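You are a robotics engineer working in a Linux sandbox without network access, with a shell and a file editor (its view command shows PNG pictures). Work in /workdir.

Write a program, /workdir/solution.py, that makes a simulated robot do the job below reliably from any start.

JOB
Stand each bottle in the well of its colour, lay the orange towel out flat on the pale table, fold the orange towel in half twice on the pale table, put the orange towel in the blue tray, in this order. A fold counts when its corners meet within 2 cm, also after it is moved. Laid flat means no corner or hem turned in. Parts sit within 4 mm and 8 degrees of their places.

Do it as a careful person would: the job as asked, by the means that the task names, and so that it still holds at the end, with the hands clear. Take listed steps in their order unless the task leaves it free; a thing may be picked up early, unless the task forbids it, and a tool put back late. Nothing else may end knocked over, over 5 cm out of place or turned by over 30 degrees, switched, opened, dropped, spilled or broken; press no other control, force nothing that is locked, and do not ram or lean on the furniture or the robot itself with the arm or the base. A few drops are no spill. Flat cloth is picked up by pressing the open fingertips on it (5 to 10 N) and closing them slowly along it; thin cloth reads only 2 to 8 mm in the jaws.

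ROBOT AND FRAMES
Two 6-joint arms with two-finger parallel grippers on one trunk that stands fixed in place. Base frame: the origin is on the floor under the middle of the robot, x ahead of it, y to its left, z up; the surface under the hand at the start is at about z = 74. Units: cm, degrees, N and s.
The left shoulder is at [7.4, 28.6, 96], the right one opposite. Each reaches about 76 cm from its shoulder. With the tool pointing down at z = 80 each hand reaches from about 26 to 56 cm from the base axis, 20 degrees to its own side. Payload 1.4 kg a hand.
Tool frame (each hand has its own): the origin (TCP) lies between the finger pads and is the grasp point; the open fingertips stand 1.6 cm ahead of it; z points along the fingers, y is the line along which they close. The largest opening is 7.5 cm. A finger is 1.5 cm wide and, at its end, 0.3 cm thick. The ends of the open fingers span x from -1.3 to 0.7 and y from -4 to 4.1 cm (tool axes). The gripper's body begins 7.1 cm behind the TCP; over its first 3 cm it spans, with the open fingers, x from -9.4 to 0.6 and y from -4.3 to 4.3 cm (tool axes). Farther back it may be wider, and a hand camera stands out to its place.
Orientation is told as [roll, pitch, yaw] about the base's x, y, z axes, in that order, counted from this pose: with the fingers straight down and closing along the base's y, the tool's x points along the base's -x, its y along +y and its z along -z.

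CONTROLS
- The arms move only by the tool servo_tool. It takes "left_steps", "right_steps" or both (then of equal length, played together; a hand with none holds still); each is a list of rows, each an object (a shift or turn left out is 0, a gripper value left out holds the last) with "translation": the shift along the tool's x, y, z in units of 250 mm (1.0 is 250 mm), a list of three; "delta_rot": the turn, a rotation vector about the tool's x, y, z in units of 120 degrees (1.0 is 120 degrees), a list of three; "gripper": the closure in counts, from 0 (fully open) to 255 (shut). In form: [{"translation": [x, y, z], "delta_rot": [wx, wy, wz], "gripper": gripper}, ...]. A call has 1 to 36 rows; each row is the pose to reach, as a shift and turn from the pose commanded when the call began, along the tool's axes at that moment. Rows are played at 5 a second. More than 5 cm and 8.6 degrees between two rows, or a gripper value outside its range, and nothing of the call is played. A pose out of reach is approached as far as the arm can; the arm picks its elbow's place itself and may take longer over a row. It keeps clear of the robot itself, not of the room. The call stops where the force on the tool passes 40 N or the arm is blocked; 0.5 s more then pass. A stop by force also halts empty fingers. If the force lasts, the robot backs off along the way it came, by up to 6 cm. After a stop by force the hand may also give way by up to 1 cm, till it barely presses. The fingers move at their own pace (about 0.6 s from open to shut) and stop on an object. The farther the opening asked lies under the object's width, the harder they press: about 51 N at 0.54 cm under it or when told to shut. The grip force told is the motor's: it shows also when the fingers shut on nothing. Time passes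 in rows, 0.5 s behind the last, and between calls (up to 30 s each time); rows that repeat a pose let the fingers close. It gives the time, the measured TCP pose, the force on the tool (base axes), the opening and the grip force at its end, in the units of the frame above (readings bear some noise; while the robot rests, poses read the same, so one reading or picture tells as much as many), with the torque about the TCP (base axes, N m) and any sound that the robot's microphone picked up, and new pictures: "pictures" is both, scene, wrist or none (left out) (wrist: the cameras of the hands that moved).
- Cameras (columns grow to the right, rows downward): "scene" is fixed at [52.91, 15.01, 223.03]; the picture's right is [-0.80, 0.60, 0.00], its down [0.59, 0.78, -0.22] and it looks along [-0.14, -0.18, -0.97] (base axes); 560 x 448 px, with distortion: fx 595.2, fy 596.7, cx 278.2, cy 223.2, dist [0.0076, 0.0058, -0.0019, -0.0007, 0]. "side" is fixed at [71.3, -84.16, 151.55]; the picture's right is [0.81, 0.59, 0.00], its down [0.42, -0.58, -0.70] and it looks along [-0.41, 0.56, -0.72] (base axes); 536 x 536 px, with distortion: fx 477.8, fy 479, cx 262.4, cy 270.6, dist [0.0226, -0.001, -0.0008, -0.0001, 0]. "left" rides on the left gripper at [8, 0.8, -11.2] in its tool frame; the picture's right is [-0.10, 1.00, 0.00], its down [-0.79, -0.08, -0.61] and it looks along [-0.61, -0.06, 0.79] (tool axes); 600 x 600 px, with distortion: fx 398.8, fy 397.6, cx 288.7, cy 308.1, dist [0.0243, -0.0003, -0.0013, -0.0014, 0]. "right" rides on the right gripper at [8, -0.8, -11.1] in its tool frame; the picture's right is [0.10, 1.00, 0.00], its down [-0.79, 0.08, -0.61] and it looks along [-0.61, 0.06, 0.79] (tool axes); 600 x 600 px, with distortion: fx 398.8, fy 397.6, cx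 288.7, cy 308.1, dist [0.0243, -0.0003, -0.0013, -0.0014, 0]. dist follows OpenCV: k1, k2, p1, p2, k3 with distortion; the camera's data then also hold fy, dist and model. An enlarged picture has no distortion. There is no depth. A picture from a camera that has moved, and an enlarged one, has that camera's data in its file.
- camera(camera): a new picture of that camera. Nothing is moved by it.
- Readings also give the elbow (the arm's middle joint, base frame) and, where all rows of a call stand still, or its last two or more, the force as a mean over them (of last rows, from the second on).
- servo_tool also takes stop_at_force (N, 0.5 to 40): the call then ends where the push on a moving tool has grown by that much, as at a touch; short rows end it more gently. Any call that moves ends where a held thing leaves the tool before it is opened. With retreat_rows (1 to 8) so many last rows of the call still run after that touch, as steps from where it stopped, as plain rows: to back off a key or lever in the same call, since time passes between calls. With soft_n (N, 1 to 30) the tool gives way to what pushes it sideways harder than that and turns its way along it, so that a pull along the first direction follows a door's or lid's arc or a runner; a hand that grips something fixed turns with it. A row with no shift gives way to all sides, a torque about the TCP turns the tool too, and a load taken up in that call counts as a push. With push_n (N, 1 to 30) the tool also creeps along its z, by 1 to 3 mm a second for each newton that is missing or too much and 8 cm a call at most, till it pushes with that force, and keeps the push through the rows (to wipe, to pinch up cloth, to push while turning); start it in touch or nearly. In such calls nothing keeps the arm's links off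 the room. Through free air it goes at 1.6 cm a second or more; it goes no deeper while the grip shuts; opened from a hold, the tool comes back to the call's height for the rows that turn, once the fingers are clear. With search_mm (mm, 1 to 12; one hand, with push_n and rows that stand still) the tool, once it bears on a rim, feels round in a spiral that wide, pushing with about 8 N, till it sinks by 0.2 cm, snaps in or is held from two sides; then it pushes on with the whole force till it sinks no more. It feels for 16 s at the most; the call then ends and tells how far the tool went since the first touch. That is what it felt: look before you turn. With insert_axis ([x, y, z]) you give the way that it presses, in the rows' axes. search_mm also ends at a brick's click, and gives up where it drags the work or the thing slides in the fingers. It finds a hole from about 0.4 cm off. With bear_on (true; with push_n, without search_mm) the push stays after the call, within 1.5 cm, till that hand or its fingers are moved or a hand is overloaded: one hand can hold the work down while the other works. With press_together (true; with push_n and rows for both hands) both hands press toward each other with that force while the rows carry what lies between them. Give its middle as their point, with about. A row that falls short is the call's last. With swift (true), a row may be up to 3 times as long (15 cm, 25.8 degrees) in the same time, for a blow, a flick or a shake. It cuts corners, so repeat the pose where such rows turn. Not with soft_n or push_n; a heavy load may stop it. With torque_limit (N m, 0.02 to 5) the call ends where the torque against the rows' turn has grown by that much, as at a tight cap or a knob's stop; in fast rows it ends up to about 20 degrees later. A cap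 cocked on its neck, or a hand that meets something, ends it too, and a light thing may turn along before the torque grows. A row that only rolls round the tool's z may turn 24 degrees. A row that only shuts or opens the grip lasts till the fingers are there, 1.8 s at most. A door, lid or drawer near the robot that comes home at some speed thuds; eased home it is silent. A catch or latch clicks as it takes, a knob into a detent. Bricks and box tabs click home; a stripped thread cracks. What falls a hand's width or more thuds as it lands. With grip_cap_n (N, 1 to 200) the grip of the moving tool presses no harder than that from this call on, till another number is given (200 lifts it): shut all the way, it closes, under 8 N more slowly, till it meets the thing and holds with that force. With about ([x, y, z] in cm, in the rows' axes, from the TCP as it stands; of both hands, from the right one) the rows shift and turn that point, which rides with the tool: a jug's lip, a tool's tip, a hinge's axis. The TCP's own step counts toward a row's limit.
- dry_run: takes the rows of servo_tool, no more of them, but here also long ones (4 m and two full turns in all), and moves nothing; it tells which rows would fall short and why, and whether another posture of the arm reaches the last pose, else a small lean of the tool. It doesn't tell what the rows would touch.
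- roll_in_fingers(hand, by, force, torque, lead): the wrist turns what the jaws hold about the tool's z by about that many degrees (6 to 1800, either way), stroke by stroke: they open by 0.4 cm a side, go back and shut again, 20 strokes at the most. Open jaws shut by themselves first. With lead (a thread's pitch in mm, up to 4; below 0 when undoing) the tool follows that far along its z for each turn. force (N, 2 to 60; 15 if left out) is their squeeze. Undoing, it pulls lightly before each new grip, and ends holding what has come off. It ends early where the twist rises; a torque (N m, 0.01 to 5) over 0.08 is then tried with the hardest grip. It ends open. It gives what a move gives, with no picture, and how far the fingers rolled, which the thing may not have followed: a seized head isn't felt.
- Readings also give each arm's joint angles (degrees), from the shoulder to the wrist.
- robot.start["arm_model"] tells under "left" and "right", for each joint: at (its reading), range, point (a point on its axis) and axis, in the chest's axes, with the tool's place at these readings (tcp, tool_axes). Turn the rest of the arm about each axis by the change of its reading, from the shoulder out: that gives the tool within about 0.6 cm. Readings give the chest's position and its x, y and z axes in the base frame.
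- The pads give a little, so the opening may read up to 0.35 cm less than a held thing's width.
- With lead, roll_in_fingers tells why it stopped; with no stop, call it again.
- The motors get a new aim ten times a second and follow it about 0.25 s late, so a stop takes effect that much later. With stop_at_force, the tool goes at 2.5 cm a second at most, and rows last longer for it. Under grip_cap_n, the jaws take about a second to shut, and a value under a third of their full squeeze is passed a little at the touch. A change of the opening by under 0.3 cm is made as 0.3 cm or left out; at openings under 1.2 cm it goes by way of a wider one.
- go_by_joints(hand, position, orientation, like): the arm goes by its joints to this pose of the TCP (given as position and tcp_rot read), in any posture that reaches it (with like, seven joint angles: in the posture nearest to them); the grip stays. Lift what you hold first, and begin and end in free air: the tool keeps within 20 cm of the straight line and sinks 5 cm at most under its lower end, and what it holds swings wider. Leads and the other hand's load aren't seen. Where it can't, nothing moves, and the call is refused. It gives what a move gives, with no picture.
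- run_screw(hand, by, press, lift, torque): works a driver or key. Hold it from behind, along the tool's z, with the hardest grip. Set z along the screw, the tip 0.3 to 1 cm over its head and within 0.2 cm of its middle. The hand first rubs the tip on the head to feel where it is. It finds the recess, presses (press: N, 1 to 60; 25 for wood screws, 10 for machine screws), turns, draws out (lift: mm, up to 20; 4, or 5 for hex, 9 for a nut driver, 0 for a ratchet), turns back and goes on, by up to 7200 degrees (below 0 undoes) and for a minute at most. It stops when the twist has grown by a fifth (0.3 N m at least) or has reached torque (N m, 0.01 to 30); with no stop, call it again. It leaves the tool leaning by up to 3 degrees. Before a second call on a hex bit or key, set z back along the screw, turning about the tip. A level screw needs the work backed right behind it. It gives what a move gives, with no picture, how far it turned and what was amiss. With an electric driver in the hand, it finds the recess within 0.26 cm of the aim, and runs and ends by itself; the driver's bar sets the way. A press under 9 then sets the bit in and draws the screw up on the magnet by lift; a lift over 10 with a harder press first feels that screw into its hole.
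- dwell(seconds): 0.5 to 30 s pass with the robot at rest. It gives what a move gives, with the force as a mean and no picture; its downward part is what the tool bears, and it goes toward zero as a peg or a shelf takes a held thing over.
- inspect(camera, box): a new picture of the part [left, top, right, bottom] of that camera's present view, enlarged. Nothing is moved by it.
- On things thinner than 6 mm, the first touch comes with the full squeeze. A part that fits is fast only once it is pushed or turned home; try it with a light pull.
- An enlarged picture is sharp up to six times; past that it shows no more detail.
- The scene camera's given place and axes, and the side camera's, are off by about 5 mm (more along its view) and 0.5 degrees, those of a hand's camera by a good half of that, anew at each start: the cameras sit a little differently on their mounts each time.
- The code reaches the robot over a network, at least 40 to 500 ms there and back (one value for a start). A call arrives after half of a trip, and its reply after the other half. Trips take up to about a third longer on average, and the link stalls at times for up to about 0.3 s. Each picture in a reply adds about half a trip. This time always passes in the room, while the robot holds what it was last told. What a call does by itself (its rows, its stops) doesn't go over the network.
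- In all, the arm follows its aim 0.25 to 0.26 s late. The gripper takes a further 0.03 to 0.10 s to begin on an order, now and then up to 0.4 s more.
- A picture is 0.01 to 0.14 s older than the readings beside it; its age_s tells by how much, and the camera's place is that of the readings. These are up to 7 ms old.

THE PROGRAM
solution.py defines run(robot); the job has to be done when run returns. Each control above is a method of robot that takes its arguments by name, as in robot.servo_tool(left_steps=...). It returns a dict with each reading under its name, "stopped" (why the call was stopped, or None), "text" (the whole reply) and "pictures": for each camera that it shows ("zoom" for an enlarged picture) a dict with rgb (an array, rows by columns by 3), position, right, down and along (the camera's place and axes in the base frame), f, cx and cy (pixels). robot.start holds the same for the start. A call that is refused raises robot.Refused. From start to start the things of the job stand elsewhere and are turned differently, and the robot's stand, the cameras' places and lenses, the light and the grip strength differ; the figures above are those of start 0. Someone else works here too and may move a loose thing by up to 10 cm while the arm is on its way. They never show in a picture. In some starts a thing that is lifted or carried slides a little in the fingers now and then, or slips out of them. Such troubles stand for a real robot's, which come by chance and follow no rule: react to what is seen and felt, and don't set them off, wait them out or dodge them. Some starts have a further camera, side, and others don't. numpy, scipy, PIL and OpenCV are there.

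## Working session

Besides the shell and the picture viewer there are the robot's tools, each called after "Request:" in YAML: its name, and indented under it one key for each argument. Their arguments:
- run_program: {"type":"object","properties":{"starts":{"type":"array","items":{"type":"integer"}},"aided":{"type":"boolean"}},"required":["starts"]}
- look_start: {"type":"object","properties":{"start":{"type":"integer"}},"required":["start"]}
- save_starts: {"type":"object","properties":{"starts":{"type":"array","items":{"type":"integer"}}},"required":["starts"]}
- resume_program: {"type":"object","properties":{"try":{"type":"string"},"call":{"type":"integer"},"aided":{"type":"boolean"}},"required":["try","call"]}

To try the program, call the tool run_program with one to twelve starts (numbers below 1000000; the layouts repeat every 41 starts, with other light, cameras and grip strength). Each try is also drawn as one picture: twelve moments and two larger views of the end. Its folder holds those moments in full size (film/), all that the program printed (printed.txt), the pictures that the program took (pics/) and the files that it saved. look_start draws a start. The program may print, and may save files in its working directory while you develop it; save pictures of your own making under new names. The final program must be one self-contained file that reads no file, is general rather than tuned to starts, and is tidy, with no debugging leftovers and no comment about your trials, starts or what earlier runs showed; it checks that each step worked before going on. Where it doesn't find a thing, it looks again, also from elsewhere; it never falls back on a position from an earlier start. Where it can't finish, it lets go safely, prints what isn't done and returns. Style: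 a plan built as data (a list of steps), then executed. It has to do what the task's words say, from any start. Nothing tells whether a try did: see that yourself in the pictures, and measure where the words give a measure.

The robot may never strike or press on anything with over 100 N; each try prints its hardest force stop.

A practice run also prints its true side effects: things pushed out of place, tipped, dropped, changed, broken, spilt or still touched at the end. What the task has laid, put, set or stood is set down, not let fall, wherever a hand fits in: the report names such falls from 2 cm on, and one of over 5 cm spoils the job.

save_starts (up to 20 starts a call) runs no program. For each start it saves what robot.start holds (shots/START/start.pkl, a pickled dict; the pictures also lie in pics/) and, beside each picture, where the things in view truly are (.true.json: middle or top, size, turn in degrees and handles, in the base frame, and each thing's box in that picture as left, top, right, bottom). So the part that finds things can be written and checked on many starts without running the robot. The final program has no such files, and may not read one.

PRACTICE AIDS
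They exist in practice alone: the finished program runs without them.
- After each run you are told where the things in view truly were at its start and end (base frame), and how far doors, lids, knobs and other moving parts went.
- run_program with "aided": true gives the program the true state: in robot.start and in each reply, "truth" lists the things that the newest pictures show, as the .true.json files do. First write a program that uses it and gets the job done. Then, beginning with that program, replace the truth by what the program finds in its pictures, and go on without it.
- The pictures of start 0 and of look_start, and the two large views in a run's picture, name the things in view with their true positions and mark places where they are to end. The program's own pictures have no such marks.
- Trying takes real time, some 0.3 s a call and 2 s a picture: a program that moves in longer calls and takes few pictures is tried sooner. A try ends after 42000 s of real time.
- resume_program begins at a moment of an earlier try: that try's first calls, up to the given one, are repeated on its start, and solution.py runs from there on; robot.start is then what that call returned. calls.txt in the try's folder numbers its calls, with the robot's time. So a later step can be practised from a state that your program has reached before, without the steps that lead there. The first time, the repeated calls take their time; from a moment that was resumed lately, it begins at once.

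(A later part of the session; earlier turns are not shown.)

```bash
cd /workdir && cat src/p1_base.py
```

```text
"""Stand five bottles in their wells, then flatten, fold and put away a towel.

All lengths are in cm and all angles in degrees, in the robot's base frame.
The arms are first calibrated against the scene camera, using the grain of the table.
run() then builds the plan as a list of steps and carries it out, checking each step.
"""
import contextlib
import itertools
from collections import Counter, namedtuple
from functools import partial

import cv2
import numpy as np
from scipy.ndimage import gaussian_filter1d, minimum_filter1d
from scipy.optimize import least_squares, linear_sum_assignment
from scipy.spatial.transform import Rotation

TABLE_Z = 74.0
UP = np.array([0.0, 0.0, 1.0])
HANDS = {"left": 1, "right": -1}
FINGERS_DOWN = np.diag([-1.0, 1.0, -1.0])
FULL_OPENING = 7.5
FINGERTIP = np.array([-0.1, 0.0, 1.6])
WRIST = np.array([-4.4, 0.0, -16.63])
UPPER_ARM, FOREARM, FOREARM_BEND, WRIST_LINK = 26.4, 25.224, 13.76, 7.4
JOINT_RANGE = np.array([[-140, 140], [-88, 118], [20, 175], [-88, 88], [-88, 88], [-118, 118]])
# The wrist follows only while it is bent by no more than this beyond the elbow.
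WRIST_OVER_ELBOW = 39.0
TRAVEL_Z = 88.0

Pose = namedtuple("Pose", "p R")


class Trouble(Exception):
    """An attempt did not go as planned."""


# ---------------------------------------------------------------- geometry

def turn(axes, degrees):
    return Rotation.from_euler(axes, degrees, degrees=True).as_matrix()


def turn_by(vector):
    turns = Rotation.from_rotvec(np.reshape(vector, (-1, 3)), degrees=True)
    return turns.as_matrix().reshape(*np.shape(vector), 3)


def turn_vector(matrix):
    return Rotation.from_matrix(matrix).as_rotvec(degrees=True)


def norm(v):
    return np.linalg.norm(v, axis=-1)


def unit(v):
    return np.asarray(v, float) / np.maximum(norm(v), 1e-9)[..., None]


def heading(degrees):
    a = np.radians(degrees)
    return np.stack([np.cos(a), np.sin(a), 0 * a], -1)


def bearing(v):
    return np.degrees(np.arctan2(v[..., 1], v[..., 0]))


def wrapped(degrees):
    return (degrees + 180) % 360 - 180


def at_height(p, z):
    p = np.asarray(p, float)
    return np.stack([p[..., 0], p[..., 1], 0 * p[..., 0] + z], -1)


def attitude(yaw, lean=0.0, side=0.0):
    """Axes of a tool turned by yaw, whose fingers lean toward yaw and to the left of that."""
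    yaw, lean, side = np.broadcast_arrays(yaw, lean, side)
    return (turn_by(yaw[..., None] * UP) @ turn_by(np.stack([side, -lean, 0 * yaw], -1))
            @ FINGERS_DOWN)


def yaw_of(R):
    M = R @ FINGERS_DOWN
    return np.degrees(np.arctan2(M[..., 1, 0] - M[..., 0, 1], M[..., 0, 0] + M[..., 1, 1]))


def combinations(*values):
    return np.array(list(itertools.product(*values)), float).T


def tip_pose(tip, R):
    return Pose(np.asarray(tip, float) - R @ FINGERTIP, R)


def frame(origin, facing):
    return Pose(np.asarray(origin, float), turn("z", facing))


def shifted(pose, by):
    return Pose(pose.p + by, pose.R)


def placed(pose, points):
    return pose.p + np.asarray(points, float) @ pose.R.T


def chosen(poses, index):
    return Pose(poses.p[index], poses.R[index])


def stacked(poses):
    return Pose(*map(np.array, zip(*poses)))


def local(pose, points):
    return (points - pose.p) @ pose.R


def circle(radius, z=0.0, count=24):
    return radius * heading(np.arange(count) * 360 / count) + z * UP


def rectangle(length, width):
    return np.array([[1, 1, 0], [-1, 1, 0], [-1, -1, 0], [1, -1, 0]]) * [length / 2, width / 2, 0]


# ---------------------------------------------------------------- arm model

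def shoulder(hand):
    return np.array([6.0, 30.0 * HANDS[hand], 96.0])


def skeleton(hand, q):
    """The elbow, the forearm's end, the wrist's motor and the tool's pose at joint angles q."""
    pitch = q[..., 1] + q[..., 2] + q[..., 3] - 180
    out = heading(q[..., 0])

    def link(length, degrees):
        a = np.radians(degrees)[..., None]
        return length * (np.sin(a) * out + np.cos(a) * UP)

    elbow = shoulder(hand) + 2 * out + link(UPPER_ARM, q[..., 1])
    end = elbow + link(FOREARM, q[..., 1] + q[..., 2] - FOREARM_BEND)
    wrist = end - link(WRIST_LINK, pitch)
    R = (turn_by(q[..., :1] * UP) @ turn_by(np.multiply.outer(pitch, [0, 1, 0]))
         @ turn_by(q[..., 4:5] * [1, 0, 0]) @ turn_by(q[..., 5:] * UP) @ FINGERS_DOWN)
    return elbow, end, wrist + link(6.3, pitch + 90), Pose(wrist - R @ WRIST, R)


def forward(hand, q):
    return skeleton(hand, np.asarray(q, float))[3]


def inverse(hand, pose):
    """Joint angles for a pose; one that is too far away gives a straight elbow."""
    w = pose.p + pose.R @ WRIST - shoulder(hand)
    swing = bearing(w)
    M = turn_by(-swing[..., None] * UP) @ pose.R @ FINGERS_DOWN
    pitch = np.arctan2(M[..., 0, 2], M[..., 2, 2])
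    tilt = -np.arcsin(np.clip(M[..., 1, 2], -1, 1))
    roll = np.arctan2(M[..., 1, 0], M[..., 1, 1])
    r = norm(w[..., :2]) + WRIST_LINK * np.sin(pitch) - 2
    z = w[..., 2] + WRIST_LINK * np.cos(pitch)
    cosine = (r * r + z * z - UPPER_ARM ** 2 - FOREARM ** 2) / (2 * UPPER_ARM * FOREARM)
    bend = np.arccos(np.clip(cosine, -1, 1))
    lift = np.arctan2(r, z) - np.arctan2(FOREARM * np.sin(bend), UPPER_ARM + FOREARM * np.cos(bend))
    bend = bend + np.radians(FOREARM_BEND)
    return np.degrees(np.stack(
        [np.radians(swing), lift, bend, np.pi + pitch - lift - bend, tilt, roll], -1))


def joint_slack(q):
    """Degrees left before the first joint comes to its end; below 0 is out of reach."""
    return np.minimum(np.minimum(q - JOINT_RANGE[:, 0], JOINT_RANGE[:, 1] - q).min(-1),
                      WRIST_OVER_ELBOW + q[..., 2] - q[..., 3])


def joint_errors(q, errors):
    """True minus read joint angles: six zero offsets, and the sag of four joints."""
    lift, fore, pitch, tilt = np.radians(
        [q[..., 1], q[..., 1] + q[..., 2] - FOREARM_BEND, q[..., 1:4].sum(-1) - 180, q[..., 4]])
    lever = np.sin(fore) - 0.35 * np.sin(pitch)
    load = np.stack([0 * lift, (np.sin(lift) + lever) / 2, lever, -np.sin(pitch),
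                     -np.sin(tilt) * np.cos(pitch), 0 * lift], -1)
    return errors[:6] + load * np.r_[0, errors[6:10], 0]


# Six joint offsets, four sags, and the shift and turn of the hand camera on its mount.
USUAL_ERRORS = np.r_[np.zeros(6), 0, 0.45, 0.55, 0.13, np.zeros(6)]
ERROR_SPREAD = np.r_[1.2, 0.7, 0.9, 2, 2, 2, [0.25] * 4, [0.22] * 3, [0.25] * 3]


class Arm:
    """One arm: converts between true poses and those that its motors read and are told."""

    def __init__(self, hand, reading):
        self.hand = hand
        self.errors = USUAL_ERRORS
        self.take(reading)
        self.told = self.read
        view = View.of(reading["pictures"][hand])
        self.mount = Pose(local(self.read, view.pose.p), self.read.R.T @ view.pose.R)
        self.camera = View(view.rgb, view.K, self.mount)

    def take(self, reading):
        self.read = Pose(np.array(reading[self.hand + "_position"], float),
                         turn("xyz", reading[self.hand + "_tcp_rot"]) @ FINGERS_DOWN)
        self.opening = reading[self.hand + "_grip_width"]
        self.force = np.array(reading[self.hand + "_force"], float)

    def truly(self, pose, errors=None):
        q = inverse(self.hand, pose)
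        return forward(self.hand, q + joint_errors(q, self.errors if errors is None else errors))

    def joints_for(self, pose):
        q = inverse(self.hand, pose)
        return q - joint_errors(q, self.errors)

    def slack(self, pose):
        return joint_slack(self.joints_for(pose))

    def command(self, pose):
        """The pose to tell the motors so that the tool truly comes to this one, or nearest."""
        q = self.joints_for(pose)
        bend = max(0, JOINT_RANGE[2, 0] - q[2], (q[3] - q[2] - WRIST_OVER_ELBOW) / 1.5)
        q[1:4] += [-bend / 2, bend, -bend / 2]
        return forward(self.hand, np.clip(q, *(JOINT_RANGE + [0.3, -0.3]).T))

    def camera_pose(self, read, errors):
        tool = self.truly(read, errors)
        return Pose(tool.p + tool.R @ (self.mount.p + errors[10:13]),
                    tool.R @ turn_by(errors[13:16]) @ self.mount.R)

    @property
    def pose(self):
        return self.truly(self.read)

    @property
    def aim(self):
        return self.truly(self.told)

    @property
    def tip(self):
        return placed(self.pose, FINGERTIP)

    def between(self, a, b, fractions):
        """Poses on the way from a to b: straight where the joints allow it."""
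        t = np.asarray(fractions)[:, None]
        line = a.p + t * (b.p - a.p)
        straight = Pose(line, a.R @ turn_by(t * turn_vector(a.R.T @ b.R)))
        qa, qb = inverse(self.hand, a), inverse(self.hand, b)
        swung = forward(self.hand, qa + t * (qb - qa))
        least = min(0.2, joint_slack(qa), joint_slack(qb)) - 0.1
        for way in (straight, Pose(line, swung.R)):
            if joint_slack(inverse(self.hand, way)).min() >= least:
                return way
        return swung


# ---------------------------------------------------------------- pictures

class Grid:
    """A level raster: its rows run along x and its columns along y."""

    def __init__(self, low, high, step):
        self.low, self.step = np.array(low[:2], float), step
        self.shape = tuple(np.ceil((np.array(high[:2]) - self.low) / step).astype(int))

    @classmethod
    def around(cls, centre, radius, step):
        return cls(np.asarray(centre) - radius, np.asarray(centre) + radius, step)

    def point(self, cells, z=TABLE_Z):
        return at_height(self.low + self.step * np.asarray(cells, float), z)

    def points(self, z=TABLE_Z):
        return self.point(np.moveaxis(np.indices(self.shape), 0, -1), z)

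    def corners(self, z=TABLE_Z):
        return self.point(np.array([[0, 0], [0, 1], [1, 1], [1, 0]]) * self.shape, z)

    def pixel(self, points):
        return ((np.asarray(points)[..., :2] - self.low) / self.step)[..., ::-1]


class View:
    """A picture freed of distortion, with the pose of its camera."""

    def __init__(self, rgb, K, pose):
        self.rgb, self.K, self.pose = rgb, K, pose
        self.balance = np.ones(3)

    @classmethod
    def of(cls, picture):
        K = np.array([[picture["f"], 0, picture["cx"]],
                      [0, picture.get("fy", picture["f"]), picture["cy"]], [0, 0, 1]], float)
        rgb = np.ascontiguousarray(picture["rgb"], np.uint8)
        if picture.get("dist") is not None:
            rgb = cv2.undistort(rgb, K, np.array(picture["dist"], float))
        axes = np.array([picture[k] for k in ("right", "down", "along")], float).T
        return cls(rgb, K, Pose(np.array(picture["position"], float), axes))

    def pixel(self, points):
        seen = local(self.pose, np.asarray(points, float)) @ self.K.T
        return seen[..., :2] / np.maximum(seen[..., 2:], 1e-3)

    def ray(self, pixels):
        return at_height(pixels, 1) @ np.linalg.inv(self.K).T @ self.pose.R.T

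    def point(self, pixels, z):
        ray = self.ray(pixels)
        return self.pose.p + ray * (z - self.pose.p[2]) / np.minimum(ray[..., 2:], -1e-3)

    def table_points(self):
        return self.point(np.indices(self.rgb.shape[1::-1]).T, TABLE_Z)

    def shows(self, points, border=0):
        px = self.pixel(points)
        return np.all((px >= border) & (px < np.array(self.rgb.shape[1::-1]) - 1 - border), -1)

    def from_above(self, image, grid, z=TABLE_Z):
        """The image, as it falls on a grid at height z."""
        H = self.K @ self.pose.R.T @ np.c_[[0, grid.step, 0], [grid.step, 0, 0],
                                           grid.point([0, 0], z) - self.pose.p]
        flat = cv2.warpPerspective(image, H, grid.shape[::-1],
                                   flags=cv2.INTER_LINEAR | cv2.WARP_INVERSE_MAP)
        rows, columns = np.ogrid[:grid.shape[0], :grid.shape[1]]
        flat[H[2, 0] * columns + H[2, 1] * rows + H[2, 2] < 1] = 0
        return flat


def sample(image, pixels):
    pixels = np.asarray(pixels, np.float32)
    flat = pixels.reshape(-1, pixels.shape[-2] if pixels.ndim > 1 else 1, 2)
    values = cv2.remap(np.asarray(image, np.float32), flat, None, cv2.INTER_LINEAR)
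    return values.reshape(pixels.shape[:-1] + image.shape[2:])


def blurred(image, sigma):
    return cv2.GaussianBlur(np.asarray(image, np.float32), (0, 0), sigma)


def morph(mask, operation, radius):
    disc = cv2.getStructuringElement(cv2.MORPH_ELLIPSE, (2 * radius + 1,) * 2)
    return cv2.morphologyEx(mask.astype(np.uint8), operation, disc) > 0


def hull_mask(shape, pixels):
    mask = np.zeros(shape[:2], np.uint8)
    corners = np.round(np.clip(pixels, -9000, 9000)).astype(np.int32).reshape(-1, 2)
    return cv2.fillConvexPoly(mask, cv2.convexHull(corners), 1) > 0


def patches(mask, least=1):
    """The connected parts of a mask with at least so many pixels, the largest first."""
    count, labels, stats, _ = cv2.connectedComponentsWithStats(mask.astype(np.uint8))
    areas = stats[:, cv2.CC_STAT_AREA]
    return [labels == k for k in 1 + np.argsort(-areas[1:count])[:12] if areas[k] >= least]


# ---------------------------------------------------------------- the robot

OUT_OF_REACH = "out of reach"


class Rig:
    """The robot's controls in terms of true poses and calibrated views."""

    def __init__(self, robot):
        self.robot = robot
        self.arms = {hand: Arm(hand, robot.start) for hand in HANDS}
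        self.scene = View.of(robot.start["pictures"]["scene"])
        self.balance = {camera: np.ones(3) for camera in ("scene", *HANDS)}

    def call(self, control, **arguments):
        try:
            reply = getattr(self.robot, control)(**arguments)
        except self.robot.Refused as refusal:
            raise Trouble(f"{control} was refused: {refusal}") from None
        for arm in self.arms.values():
            if arm.hand + "_position" in reply:
                arm.take(reply)
        return reply

    def look(self, points):
        """An enlarged scene picture that takes in these points."""
        px = self.scene.pixel(points)
        size = np.array(self.scene.rgb.shape[1::-1])
        span = size * np.clip((np.ptp(px, axis=0) / size).max(), 1 / 6, 1)
        corner = np.clip((px.min(0) + px.max(0) - span) / 2, 0, size - span)
        if span[0] > 0.9 * size[0]:
            picture = self.call("camera", camera="scene")["pictures"]["scene"]
        else:
            box = [int(v) for v in (*corner, *(corner + span))]
            picture = self.call("inspect", camera="scene", box=box)["pictures"]["zoom"]
        view = View.of(picture)
        view.pose, view.balance = self.scene.pose, self.balance["scene"]
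        dbg_view(self, view, "scene")  #dbg
        return view

    def look_around(self, centre, radius):
        return self.look(centre + circle(radius))

    def hand_view(self, hand):
        view = View.of(self.call("camera", camera=hand)["pictures"][hand])
        arm = self.arms[hand]
        view.pose, view.balance = arm.camera_pose(arm.read, arm.errors), self.balance[hand]
        dbg_view(self, view, hand)  #dbg
        return view

    def commands(self, ways, speed):
        """For each hand, the poses to tell it row by row so that it passes its waypoints."""
        rows = {hand: [] for hand in ways}
        now = {hand: self.arms[hand].told for hand in ways}

        def told(hand, goal, count):
            arm = self.arms[hand]
            return arm.between(now[hand], arm.command(goal), np.linspace(0, 1, count + 1))

        def excess(leg):
            angles = norm(turn_vector(leg.R[:-1].transpose(0, 2, 1) @ leg.R[1:]))
            return max(norm(np.diff(leg.p, axis=0)).max() / min(speed / 5, 4.8), angles.max() / 8.3)

        for goals in zip(*ways.values()):
            count = 12
            for attempt in range(6):
                legs = [told(hand, goal, count) for hand, goal in zip(ways, goals)]
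                worst = max(map(excess, legs))
                if attempt and worst <= 1:
                    break
                count = max(1, int(np.ceil(count * worst)))
            for hand, leg in zip(ways, legs):
                rows[hand] += [Pose(p, R) for p, R in zip(leg.p[1:], leg.R[1:])]
                now[hand] = rows[hand][-1]
        return rows

    def steps(self, hand, poses, openings=None):
        origin = self.arms[hand].told
        steps = [{"translation": (local(origin, pose.p) / 25).tolist(),
                  "delta_rot": (turn_vector(origin.R.T @ pose.R) / 120).tolist()} for pose in poses]
        for step, opening in zip(steps, [] if openings is None else openings):
            step["gripper"] = int(round(255 * np.clip(1 - opening / FULL_OPENING, 0, 1)))
        return steps

    def move(self, ways, speed=23.0, opening=None, rest=0, loaded=False, **options):
        """Lead hands through their waypoints together; gives the reason if that was cut short.

        opening is one width for all rows, or a list of widths for the first rows.
        loaded tells that the hands press or pull, and so may rest away from their aim.
        """
        rows = self.commands(ways, speed)
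        count = max(len(next(iter(rows.values()))), np.size(opening)) + rest
        rows = {hand: poses + poses[-1:] * (count - len(poses)) for hand, poses in rows.items()}
        if opening is not None:
            opening = np.pad(np.atleast_1d(opening), (0, count), "edge")
        for first in range(0, count, 36):
            part = slice(first, first + 36)
            widths = None if opening is None else opening[part]
            steps = {hand + "_steps": self.steps(hand, rows[hand][part], widths) for hand in rows}
            reply = self.call("servo_tool", **steps, **options)
            stopped = OUT_OF_REACH if OUT_OF_REACH in reply["text"] else reply["stopped"]
            for hand in rows:
                arm, goal = self.arms[hand], rows[hand][part][-1]
                if norm(arm.read.p - goal.p) > 1.5 and not (stopped or loaded or options):
                    self.call("dwell", seconds=0.8)
                dbg_move(self, hand, goal, reply, options)  #dbg
                missed = (norm(arm.read.p - goal.p) > 0.45
                          or norm(turn_vector(goal.R.T @ arm.read.R)) > 1.5)
                unturned = norm(turn_vector(goal.R.T @ arm.told.R)) < 1
                if stopped or "push_n" in options or missed and not loaded:
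                    arm.told = Pose(arm.read.p, goal.R if options and unturned else arm.read.R)
                else:
                    arm.told = goal
            if stopped:
                return stopped
        return None

    def travel(self, ways, **options):
        """A move that has to run to its end."""
        stopped = self.move(ways, **options)
        if stopped:
            raise Trouble(stopped)

    def go(self, hand, *poses, **options):
        self.travel({hand: poses}, **options)

    def settle(self, hand, goal, tolerance):
        """Make up for what friction and sag leave between a hand and its goal, short of a touch."""
        arm = self.arms[hand]
        for _ in range(4):
            miss, twist = goal.p - arm.pose.p, turn_vector(goal.R @ arm.pose.R.T)
            there = norm(miss * [1, 1, 0.5]) < tolerance and norm(twist) < 12 * tolerance
            if there or miss[2] < -0.25 and arm.force[2] > 5:
                break
            self.go(hand, Pose(arm.aim.p + 0.8 * miss, turn_by(0.6 * twist) @ arm.aim.R))

    def set_jaws(self, hands, opening, **options):
        return self.move({hand: [self.arms[hand].aim] for hand in hands}, opening=opening,
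                         **options)

    def allows(self, hand, poses):
        """Whether the robot's own check finds these poses in reach, one after the other."""
        arm = self.arms[hand]
        steps = self.steps(hand, [arm.command(pose) for pose in poses])
        try:
            text = self.call("dry_run", **{hand + "_steps": steps})["text"]
        except Trouble:
            return False
        dbg("dry run", poses[-1].p, text)  #dbg
        return "fall short" not in text
```

```bash
cd /workdir && cat dev/ed.py dev/mkvar.py dev/w.sh; cat src/all.py src/var.py src/tv.py; cat dev/f9.py
```

```text
import re
def sub(f,a,b):
    p='/workdir/src/'+f+'.py';s=open(p).read();assert s.count(a)==1,(f,a,s.count(a));open(p,'w').write(s.replace(a,b))
def fn(f,name,new):
    p='/workdir/src/'+f+'.py';s=open(p).read();m=re.search(r'^def %s\(.*?\n\n\n'%name,s,re.S|re.M);assert m,name
    open(p,'w').write(s[:m.start()]+(new.strip('\n')+'\n\n\n' if new else '')+s[m.end():])
#!/usr/bin/env python3
# mkvar.py 'python list of (starts, dict)' -> src/var.py
import sys,pickle
V={}
for starts,d in eval(sys.argv[1]):
    for s in starts:
        st=pickle.load(open(f'/workdir/shots/{s}/start.pkl','rb'))
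        V.setdefault(tuple(round(float(v),1) for v in st['left_position']),{}).update(d)
open('/workdir/src/var.py','w').write('''
VAR=%r
_run3=run
def run(robot):
    TUNE.update(min(VAR.items(),key=lambda kv:norm(np.array(kv[0])-robot.start['left_position']))[1]);dbg('VARIANT',TUNE)
    _run3(robot)
'''%V);print(len(V))
#!/bin/bash
export OMP_NUM_THREADS=1 OPENBLAS_NUM_THREADS=1; cd /workdir
(python3 dev/w1.py $(seq 0 14) > /tmp/a.txt 2>&1 & python3 dev/w1.py $(seq 15 29) > /tmp/b.txt 2>&1; wait); cat /tmp/a.txt /tmp/b.txt | awk '/!!/{n++; if(n<=2)print; next}{if(n||$0!~/\[\]/)print;n=0}' | cut -c1-200
CAP=800

VAR={(26.2, 7.4, 99.5): {'ease': [(60, 1.5, 0)]}, (26.9, 4.8, 100.1): {'ease': [(60, 1.5, 0)]}, (29.1, 41.7, 97.2): {'ease': [(60, 1.5, 0)]}, (28.4, 42.8, 101.0): {'ease': [(60, 1.5, 0)]}, (27.2, 3.2, 97.4): {'ease': [(60, 2.0, 2.5)]}, (27.4, 0.1, 97.3): {'ease': [(60, 2.0, 2.5)]}, (28.9, 42.1, 97.3): {'ease': [(60, 2.0, 2.5)]}, (25.4, 47.2, 97.5): {'ease': [(60, 2.0, 2.5)]}, (28.7, 42.7, 97.2): {'ease': [(56, 4, 2.5)]}, (28.6, 42.4, 97.2): {'ease': [(56, 4, 2.5)]}, (28.4, 42.7, 97.2): {'ease': [(56, 4, 2.5)]}, (31.1, 12.1, 97.4): {'ease': [(56, 4, 2.5)]}}
_run3=run
def run(robot):
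    TUNE.update(min(VAR.items(),key=lambda kv:norm(np.array(kv[0])-robot.start['left_position']))[1]);dbg('VARIANT',TUNE)
    _run3(robot)
PICS=True;CAP=300
def all_seated(room): return True
#!/usr/bin/env python3
# f9.py RUNNO [v]: layers 2,3,4 relative to 1 (a = out over hems, b = out over open side), from fold 2 on; frame from the next TOWEL line / given facing
import sys,re,os,glob,numpy as np
np.set_printoptions(precision=1,suppress=True,linewidth=220,floatmode='fixed',sign=' ')
V=len(sys.argv)>2
for d in sorted(glob.glob(f'/workdir/runs/{sys.argv[1]}*')):
    L=open(d+'/log.txt').read().split('\n');on=False;order=None;print(os.path.basename(d),*[l.split('VARIANT')[1] for l in L if 'VARIANT' in l]);tag=''
    for i,l in enumerate(L):
        if 'STEP fold the towel in half again' in l:
            on=True
            p=[k for k in L[:i] if 'TRUE' in k][-1]
            c=np.array(re.search(r'TRUE \[(.*?)\]',p)[1].split(),float).reshape(4,3)
            near=np.argsort(c[:,0])[:2];far=np.argsort(c[:,0])[2:]
            near=near[np.argsort(-c[near,2])];far=far[np.argsort(c[far,2])]
            order=list(far)+list(near);c=c0=c[order]
            print('    half  a12 %.1f b12 %.1f | a34 %.1f b34(unfolded) %.1f'%(c[0,1]-c[1,1],c[1,0]-c[0,0],c[3,1]-c[2,1],c[3,0]-c[2,0]))
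        if 'STEP lay' in l: on=False
        if on and re.search('STEP|TROUBLE|pat ',l): tag+=' '+re.sub(r'^\[.*?\] ','',l)[:22]
        if on and 'TRUE' in l:
            c=np.array(re.search(r'TRUE \[(.*?)\]',l)[1].split(),float).reshape(4,3)[order]
            m=re.search(r'TOWEL area \S+ at \[(.*?)\] (\S+) sides \[(.*?)\] ragged (\S+)',L[i-1])
            if m and float(m[3].split()[1])>20 and float(m[3].split()[0])>20: print('    eased a12 %.1f b12 %.1f | a34 %.1f b34(unfolded) %.1f   moved'%(c[0,1]-c[1,1],c[1,0]-c[0,0],c[3,1]-c[2,1],c[3,0]-c[2,0]),*(c-c0));tag=''
            elif m:
                mid=c.mean(0)[:2]-np.array(m[1].split(),float);ang=np.radians(float(m[2])+90*np.arange(4));D=np.c_[np.cos(ang),np.sin(ang)]
                a=D[(D@mid).argmax()];b=np.array([-a[1],a[0]]);r=c-c[0];q=np.c_[r[:,:2]@a,r[:,:2]@b,r[:,2]];dd=lambda i,j:np.hypot(*(q[i]-q[j])[:2])
                print('   ',l[:10],*q[1:],' 12 %.1f 34 %.1f 23 %.1f 14 %.1f |%.1f %.1f'%(dd(0,1),dd(2,3),dd(1,2),dd(0,3),dd(0,2),dd(1,3)),'sides',np.array(m[3].split(),float),tag);tag=''
            elif V: print('         ',l[:10],c[0]-[0,0,74],'raw',*(c[1:]-c[0]),tag);tag=''
```

```bash
cd /workdir && python3 - <<'EOF'
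import sys; sys.path.insert(0,'/workdir/dev')
from ed import *
# 1
sub('p5_bottles','''    lower_bottle(rig, room, place, UP)
''','''    lower_bottle(rig, room, shifted(place, -0.9 * UP), UP)
''')
sub('p5_bottles','''held_pose(rig, room).p)[2] > 1.6:''','''held_pose(rig, room).p)[2] > 0.8:''')
# 2
sub('p8_towel','''    cost = dislike(yaw) + (more / 12) ** 2 + (twist / 25) ** 2 + (motion / 150) ** 2 + sum(
        awkwardness(rig, hand, pose, obstacles + [PLATE_BERTH, ball(shoulder(hand), 8.5)], FULL_OPENING)
        for pose in poses)
''','''    obstacles, other = obstacles + [PLATE_BERTH, ball(shoulder(hand), 8.5)], rig.arms[opposite(hand)].aim
    cost = dislike(yaw) + (more / 12) ** 2 + (twist / 25) ** 2 + (motion / 150) ** 2 + 2 * np.max(
        [awkwardness(rig, hand, pose, obstacles, FULL_OPENING, other) for pose in poses], axis=0)
''')
sub('p8_towel','''        start, *way = level_poses(rig, hand, goal, obstacles, [(9, 2.5), (-0.3, 2.5), (-0.3, 0)], 80, 180,
                                  lambda yaw: heading(yaw) @ (goal - top) / 4)
''','''        start, *way = level_poses(rig, hand, goal, obstacles, CATCHING, 80, 180, lambda yaw: (
            heading(yaw) @ (goal - top) / 4 + 3 * (HANDS[hand] * yaw > -35 + 20 * (hand == "left"))))
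''')
sub('p8_towel','''HANG_HEIGHT = 67.0
''','''HANG_HEIGHT = 67.0
# The places (back, down) from which a hand comes to catch the hanging towel's end.
CATCHING = [(9, 2.5), (6, 2.5), (3, 2.5), (-0.3, 2.5), (-0.3, 0)]
''')
EOF
grep -h "level pose" runs/07[01]*/log.txt runs/069*/log.txt | python3 -c "
import sys,re,collections
C=collections.Counter()
for l in sys.stdin:
    m=re.search(r'level pose (\w+) \[(.*?)\] (\S+) (\S+) (\S+) (\S+)',l)
    if abs(float(m[5]))>100: C[m[1],float(m[3])]+=1
for k in sorted(C): print(k,C[k],end='; ')
"
```

```text
('left', -120.0) 12; ('left', -110.0) 19; ('left', -100.0) 6; ('left', 0.0) 3; ('left', 10.0) 2; ('right', -30.0) 1; ('right', 90.0) 7; ('right', 100.0) 7; 
```

```bash
cd /workdir && python3 - <<'EOF'
import sys; sys.path.insert(0,'/workdir/dev')
from ed import *
sub('p8_towel','''(motion / 150) ** 2 + 2 * np.max(''','''(motion / 150) ** 2 + np.max(''')
sub('p8_towel','''        start, *way = level_poses(rig, hand, goal, obstacles, CATCHING, 80, 180, lambda yaw: (
            heading(yaw) @ (goal - top) / 4 + 3 * (HANDS[hand] * yaw > -35 + 20 * (hand == "left"))))
''','''        start, *way = level_poses(rig, hand, goal, obstacles, CATCHING, 80, 180,
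                                  lambda yaw: heading(yaw) @ (goal - top) / 4 + 3 * (HANDS[hand] * yaw > -45))
''')
sub('p8_towel','''    The hand comes with its camera up, so that its slanting fingers reach no cloth higher up.
''','''    The hand comes from its own side, so that the towel does not wind round its arm later, and
    with its camera up, so that its slanting fingers reach no cloth higher up.
''')
# 3
sub('p7_cloth','''            awkwardness(rig, hand, shifted(low, z * UP), obstacles, pinch.opening, other) / 2
            for z in (0, 7, TRAVEL_Z - pinch.anchor[2]))
''','''            awkwardness(rig, hand, pose, obstacles, opening, other) / 2.5 for pose, opening in (
                (aloft(low), pinch.opening), (shifted(low, 7 * UP), pinch.opening),
                (low, pinch.opening), (closed_to(pinch, low, 1.0), 1.0)))
''')
# 4
sub('p8_towel','''    mishaps = 0
    for _ in range(7):
        low = room.lead = opposite(high)
        dbg_cap()  #dbg
        yaws = {high: yaw, low: CAUGHT}
        try:
            hang(rig, room, lane, high, yaw)
            catch_lowest(rig, room, low)
            diagonal = hand_span(rig) > 43.5
            tip_over(rig, room, lane, yaws, high)
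            if not diagonal:
                high, yaw = low, CAUGHT
                high, yaw = trail_corner(rig, room, lane, low)
                continue
            yaws[low] = exchange_corner(rig, room, lane, yaws, low)
            span = stretch(rig, room, lane, yaws)
            if 20.5 < span < 31.5:
                return yaws, span
        except Trouble:
            dbg("MISHAP", sys.exc_info()[1])  #dbg
            mishaps += 1
            if mishaps > 2 or high not in holding(rig):
                raise
''','''    for _ in range(5):
        low = room.lead = opposite(high)
        dbg_cap()  #dbg
        yaws = {high: yaw, low: CAUGHT}
        hang(rig, room, lane, high, yaw)
        catch_lowest(rig, room, low)
        diagonal = hand_span(rig) > 43.5
        tip_over(rig, room, lane, yaws, high)
        if diagonal:
            yaws[low] = exchange_corner(rig, room, lane, yaws, low)
            span = stretch(rig, room, lane, yaws)
            if 20.5 < span < 31.5:
                return yaws, span
        else:
            high, yaw = trail_corner(rig, room, lane, low)
''')
# 5
fn('p8_towel','survey_towel','''
def survey_towel(rig, room, height=LAYER):
    """With the arms out of the way, find the tray and the towel's outline, and check the bottles."""
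    raise_hands(rig, room.obstacles())
    clear_view(rig, np.vstack([*WORK_AREA.points(), placed(room.holder.pose, WELLS + 5 * UP)]),
               room.obstacles())
    view, hidden = survey_tray(rig, room), partial(behind_arms, rig)
    rough = find_towel(view, hidden).points[::8]
    room.towel = find_towel(rig.look(np.vstack([rough + way for way in circle(3, count=8)])),
                            hidden, height)
    dbg_towel(room)  #dbg
    if not all(shows_seated(view, room, colour) for colour in filter(room.seated, COLOURS)):
        dbg("RESURVEY")  #dbg
        room.bottles = {}
        survey_bench(rig, room)
''')
# 6
fn('p9_job','recover_towel','''
def recover_towel(rig, room):
    """Lay down whatever cloth the hands still hold, and look at it afresh."""
    tips = {hand: rig.arms[hand].tip for hand in holding(rig)}
    top = max((tip[2] for tip in tips.values()), default=TABLE_Z)
    tips = {hand: tip for hand, tip in tips.items() if tip[2] > top - 12}
    with contextlib.suppress(Trouble):
        for hand in set(HANDS) - set(tips):
            rig.set_jaws([hand], 5.0, rest=2)
            raise_hands(rig, room.obstacles(), [hand])
            if top > TABLE_Z + 24:
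                make_way(rig, hand, room.obstacles())
        if tips:
            way = placed(plan_lane(room.obstacles())[1], [30, 0, 0]) - np.mean(list(tips.values()), 0)
            way *= top > TABLE_Z + 24
            carry(rig, [({hand: Pose(at_height(tip + along * way, tip[2] + down * (TABLE_Z + 3.5 - tip[2])),
                                     rig.arms[hand].aim.R) for hand, tip in tips.items()}, 40)
                        for along, down in ((0.7, 0.3), (1, 1))], room.obstacles(but=["tray"]), speed=12)
    rig.set_jaws(HANDS, 5.0)
    survey_towel(rig, room)
''')
sub('p9_job','''# act makes one attempt and looks at its outcome, done judges that outcome, recover makes ready for
# another attempt after a mishap, and needs is the step whose outcome this one builds on.
Step = namedtuple("Step", "name act done recover attempts needs")
''','''# act makes one attempt and looks at its outcome, and done judges that outcome. After a mishap,
# recover puts down what the hands hold and looks afresh. needs is the step whose outcome this one
# builds on, and after are steps that go before it but that it can do without.
Step = namedtuple("Step", "name act done recover attempts needs after", defaults=[None, ()])
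''')
fn('p9_job','build_plan','''
def build_plan():
    """The steps of the job, in their order."""
    ready = Step("calibrate the arms and the cameras", calibrate, lambda room: room.calibrated,
                 lambda rig, room: raise_hands(rig, []), 3)
    bench = Step("find the bottles' holder", survey_bench, lambda room: room.holder,
                 recover_bottles, 3, ready)
    bottles = Step("stand each bottle in its well", seat_next_bottle, all_seated,
                   recover_bottles, 30, bench)
    found = Step("find the towel and the tray", survey_towel, lambda room: room.towel and room.tray,
                 recover_towel, 3, bench)
    roomy = Step("make room for the towel", make_room, lambda room: spare_room(room) > 3.6,
                 recover_towel, 3)
    flat = Step("lay the towel out flat", flatten_towel, lies_flat, recover_towel, 30,
                found, (bottles, roomy))
    halved = Step("fold the towel in half", halve_towel, is_halved, recover_towel, 16, flat)
    turned = Step("turn the halved towel", turn_towel, is_turned, recover_towel, 10, halved)
    quartered = Step("fold the towel in half again", quarter_towel, is_quartered, recover_towel, 10, turned)
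    stowed = Step("put the towel in the tray", put_in_tray, is_stowed, recover_towel, 8, quartered)
    tidy = Step("put the tray back", lambda rig, room: push_tray(rig, room, -room.tray_shift),
                lambda room: abs(room.tray_shift) < 2, recover_towel, 3)
    return [ready, bench, bottles, found, flat, halved, turned, quartered, stowed, tidy]
''')
fn('p9_job','carry_out','''
def carry_out(rig, room, step):
    """Attempt a step until it is done, making good the steps that go before it if need be."""
    while not step.done(room):
        if room.tries[step.name] >= step.attempts or step.needs and not carry_out(rig, room, step.needs):
            return False
        for earlier in step.after:
            carry_out(rig, room, earlier)
        room.tries[step.name] += 1
        dbg("STEP", step.name, room.tries[step.name]); dbg_cap(60 if "flat" in step.name else 200)  #dbg
        for action in (step.act, step.recover, step.recover, step.recover):
            try:
                action(rig, room)
                break
            except (Trouble, ValueError, cv2.error) as trouble:
                print(f"{step.name}: {trouble}")
                dbg("TROUBLE", trouble, "" if isinstance(trouble, Trouble) else traceback.format_exc())  #dbg
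    return True
''')
s=open('/workdir/src/p9_job.py').read()
s=s.replace('if step.needs in undone or not carry_out(rig, room, step):','if step.needs in undone or not carry_out(rig, room, step):')
open('/workdir/src/p9_job.py','w').write(s)
# 7
fn('p8_towel','halve_towel','''
def lies_in_reach(rig, room, fold):
    """Whether the towel lies well for a fold; with each attempt, less is asked."""
    pinches, then = edge_pinches(fold, fit_sheet(room.towel).corners)
    room.tries[fold.layers] += 1
    return plan_pinches(rig, pinches, room.obstacles(), 1.5, then, play=5)[0] < 7 * room.tries[fold.layers]


def halve_towel(rig, room):
    """Fold the flat towel, or first slide it away from the robot if the hands need the room."""
    sheet = fit_sheet(room.towel)
    if sheet.corners[:2, 0].min() > 23.8 and lies_in_reach(rig, room, FIRST_FOLD):
        fold_over(rig, room, FIRST_FOLD)
    else:
        slide_towel(rig, room, sheet.pose, [0], [24.7],
                    [((ahead, 10), (ahead, -10)) for ahead in (7, 4, 1)])
        survey_towel(rig, room)
''')
fn('p8_towel','quarter_towel','''
def quarter_towel(rig, room):
    if lies_in_reach(rig, room, SECOND_FOLD):
        fold_over(rig, room, SECOND_FOLD)
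    else:
        turn_towel(rig, room)
''')
EOF
python3 dev/build.py all && cat dev/w1.py
```

```text
2618 lines
# offline: towel motions with ideal perception
import sys,time,os; sys.path.insert(0,'/workdir/dev');os.chdir('/tmp')
from b1 import *
from v import views
def sheet(pose,l,w):
    r=placed(pose,rectangle(l,w));P=np.vstack([np.linspace(a,b,int(norm(a-b)*4),endpoint=False) for a,b in zip(r,np.roll(r,-1,0))]);return Outline(P,np.ones(len(P),bool))
v=[v for v in views('006_start7') if v.n==26][0];heap=find_towel(v,lambda P:P[:,0]<0)
S={}
sol.VERBOSE=os.environ.get("V")
sol.survey_towel=lambda rig,room,h=0:(raise_hands(rig,room.obstacles()),clear_view(rig,WORK_AREA.points(),room.obstacles()))
sol.confirm_towel=lambda *a:0;sol.survey_tray=lambda *a:0
sol.find_far_edge=lambda o,near,w:Pose(placed(near,[30.5 if w>26 else 30,0,0]),near.R)
sol.find_free_edge=lambda o,near,w:Pose(placed(near,[2,0,0]),near.R);sol.find_crease=lambda *a:np.zeros(2);sol.find_towel=lambda *a:room.towel
_carry=sol.carry
def carry2(rig,st,ob,*a,**k):
    if 'stop_at_force' in k:
        t,f=st[0];m=(t['left'].p+t['right'].p)/2;sp=next(S['spans']);st=[({h:Pose(m+unit(p.p-m)*sp/2,p.R) for h,p in t.items()},f)]
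    _carry(rig,st,ob,*a,**k)
sol.carry=carry2
_sl=sol.slide_towel
def sl(rig,room,now,t,p,h):
    _sl(rig,room,now,t,p,h);room.towel=sheet(Pose(placed(lane,[16.3,0,0]),lane.R),44.8,29.3) if 1 else sheet(Pose(placed(lane,[15,0,0]),lane.R@turn('z',-72)),14.8,22.2)
sol.slide_towel=sl
_catch=sol.catch_lowest
def catch2(*a): _catch(*a);S['L'].pop(0)
sol.catch_lowest=catch2
Rig.hand_view=lambda r,h:r.arms[h].camera_pose(r.arms[h].read,r.arms[h].errors)
sol.sight_lowest=lambda cam:(cam.p,unit(max((a.tip for a in rig.arms.values()),key=lambda p:p[2])-S['L'][0]*UP+(3+s%4)*heading(s*77)-cam.p))
_ex=sol.exchange_corner
def ex(rig,room,lane,yaws,hand): S['side']=HANDS[hand];r=_ex(rig,room,lane,yaws,hand);S['side']=0;return r
sol.exchange_corner=ex
_tr=sol.trail_corner
def tr(rig,room,lane,hand): S['trail']=HANDS[hand];r=_tr(rig,room,lane,hand);S['trail']=0;return r
sol.trail_corner=tr
_dbg=sol.dbg
def dbg2(*a):
    _dbg(*a)
    if a[0]=='MISHAP': out.append(str(a[1]))
    if a[0]=='ease': out.append((round(a[1]),a[5]))
sol.dbg=dbg2
Rig.look=lambda s,p:None
sol.PICS=False;sol._true_towel=lambda:''
for s in map(int,sys.argv[1:]) if sys.argv[1:] else range(30):
    room=true_room(s);room.bottles={c:room.over_well(c,-WELL_DEPTH) for c in COLOURS};F=Fake(s);rig=Rig(F)
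    room.tray=frame(room.tray.p,(bearing(room.tray.R[:,0])+90)%180-90);out=[];t0=time.time()
    def do(n,f):
        if os.environ.get('ONLY') and n not in os.environ['ONLY'].split(','): return
        try: sol.survey_towel(rig,room);f()
        except Trouble as e: out.append((n,str(e)))
    by=0 if spare_room(room)>3.6 else next((by for by in (3, 4.5, 6, 7.5, 9) if spare_room(room, by) > 4.3), 10)
    if by: do('push',lambda:push_tray(rig,room,by));room.tray=shifted(room.tray,-by*room.tray.R[:,1])
    gap,lane=plan_lane(room.obstacles())
    room.towel=heap._replace(points=heap.points-heap.points.mean(0)+at_height(common.truth(s)['orange towel']['centre'],74))
    def diamond(p,f): return sheet(frame(placed(lane,p)+7*heading(bearing(lane.R[:,0])+f),bearing(lane.R[:,0])+f+45),10,10)
    sol.find_towel=lambda *a:diamond([31+s%3,6*S['trail'],0],140+s%5*20) if S.get('trail') else diamond([6+s%3*3,S['side']*(14-s%4*2),0],-45*S['side']) if S.get('side') else room.towel
    seq=iter([diamond([6+s%3*3,-14+s%4*2,0],45)]);S['spans']=iter([25]);S['L']=[50] if s%2 else [28+s%5*4,50,51]
    do('short',lambda:flatten_towel(rig,room))
    seq=iter([diamond([8,-12,0],45)]*2);S['spans']=iter([42,25]);S['L']=[30+s%5*3,44,50,49,50] if s%2 else [52,49]
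    room.towel=sheet(frame(placed(lane,[36,-8,0]),30),20,20);room.laid=shake_out;do('far',lambda:flatten_towel(rig,room))
    room.laid=None;seq=iter([])
    room.towel=sheet(Pose(placed(lane,[24,0,0]),lane.R),32,29.3)
    do('shake1',lambda:flatten_towel(rig,room))
    room.laid=shake_out;do('draw',lambda:flatten_towel(rig,room))
    room.towel=sheet(Pose(placed(lane,[20.2,0,0]),lane.R),44.8,29.8);do('fold1',lambda:halve_towel(rig,room));room.towel=sheet(Pose(placed(lane,[24.7,0,0]),lane.R),44.8,29.3);do('fold1',lambda:halve_towel(rig,room))
    room.towel=sheet(Pose(placed(lane,[21,0,0]),lane.R),22.2,29.8);do('turn',lambda:turn_towel(rig,room))
    R=lane.R@turn('z',5)
    room.towel=sheet(Pose(placed(lane,[18.5,-0.5,0]),R),29.8,22.2);F.hold=0.8;do("fold2",lambda:quarter_towel(rig,room))
    room.towel=sheet(Pose(placed(lane,[25.7,0,0]),R),14.8,22.2);F.hold=1;room.packet_facing=0;do('put',lambda:put_in_tray(rig,room))
    if by: do('back',lambda:push_tray(rig,room,-by))
    print(s,by,'gap %.1f'%gap,lane.p[:2],bearing(lane.R[:,0]).round(),out,'%.0fs sim %.0fs cpu'%(F.t,time.time()-t0),flush=True)
```

```bash
cd /workdir && python3 - <<'EOF'
import sys; sys.path.insert(0,'/workdir/dev')
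from ed import *
sub('p9_job','''is_halved, recover_towel, 16, flat)''','''is_halved, recover_towel, 16,
                  flat, [bottles])''')
sub('p9_job','''found, (bottles, roomy))''','''found, [bottles, roomy])''')
sub('p9_job','''is_stowed, recover_towel, 8, quartered)''','''is_stowed, recover_towel, 8,
                  quartered, [bottles])''')
sub('p8_towel','''    room.tries[fold.layers] += 1
''','''    room.tries[fold.layers] += 1
    dbg("in reach", fold.layers, plan_pinches(rig, pinches, room.obstacles(), 1.5, then, play=5)[0])  #dbg
''')
EOF
sed -i "s/    if a\[0\]=='ease'.*/    if a[0]=='in reach' and a[2]>5: out.append((a[1],round(float(a[2]),1)))/" dev/w1.py
python3 dev/build.py all && time dev/w.sh
```

```text
2621 lines
0 0 gap 4.0 [ 23.8 -11. ] 4.0 [(2, 16.2)] 501s sim 13s cpu
2 0 gap 4.5 [ 23.8 -13. ] -4.0 [(2, 17.3)] 469s sim 14s cpu
  !! left [ 31.57   2.69 112.81] [-48.08 -25.06 119.5   12.47   2.93   0.95] slack 55.5 clear -0.6
  !! left [ 30.9    1.97 113.27] [-53.07 -24.23 117.83  13.68  11.64   3.83] slack 57.2 clear -0.8
5 6 gap 4.6 [ 23. -15.] 0.0 [(2, 11.6)] 556s sim 15s cpu
6 4.5 gap 4.8 [23.8 -6.5] -4.0 [(2, 7.6)] 504s sim 13s cpu
8 10 gap 3.9 [ 23.8 -18.5] 4.0 [(2, 7.5)] 496s sim 14s cpu
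  !! left [ 31.98   6.78 113.84] [-37.75 -29.96 119.5   17.61  -9.27  -3.04] slack 55.5 clear -0.6
  !! left [ 31.47   5.97 114.31] [-43.32 -29.64 118.33  18.2   -0.01  -0.  ] slack 56.7 clear -1.4
10 0 gap 5.8 [23.  -9.5] 0.0 [] 497s sim 13s cpu
12 6 gap 4.5 [ 23.8 -12.5] -4.0 [(2, 16.2)] 499s sim 15s cpu
13 0 gap 4.7 [ 23.8 -12. ] -4.0 [(2, 15.4)] 530s sim 15s cpu
  !! left [30.08  2.63 99.29] [-53.76 -22.91 149.43 -19.16  12.29   4.06] slack 25.6 clear -0.3
14 6 gap 4.7 [ 23. -13.] 0.0 [(2, 15.4)] 498s sim 15s cpu
  !! left [ 27.75   3.09 108.91] [-56.54 -22.59 115.42  29.18  14.08   9.92] slack 58.8 clear -0.3
16 0 gap 5.9 [23.  -6.5] 0.0 [] 493s sim 13s cpu
20 6 gap 4.9 [ 23.  -16.5] 0.0 [(2, 5.6)] 533s sim 13s cpu
23 0 gap 5.5 [ 23.8 -19.5] -4.0 [(2, 12.2), ('fold2', 'the towel cannot be slid from where it lies')] 520s sim 21s cpu
24 4.5 gap 4.7 [ 23. -19.] 0.0 [(2, 8.4)] 498s sim 15s cpu
25 0 gap 5.9 [23. -8.] 0.0 [(2, 11.7)] 522s sim 14s cpu
26 3 gap 4.6 [ 23. -13.] 0.0 [(2, 5.6)] 532s sim 14s cpu
27 4.5 gap 4.4 [24.6 -3.5] -8.0 [(2, 17.8)] 566s sim 17s cpu
29 7.5 gap 5.1 [ 23.8 -14.5] 4.0 [(2, 16.0)] 552s sim 16s cpu
real	3m40.084s
user	6m56.654s
sys	0m8.598s
```

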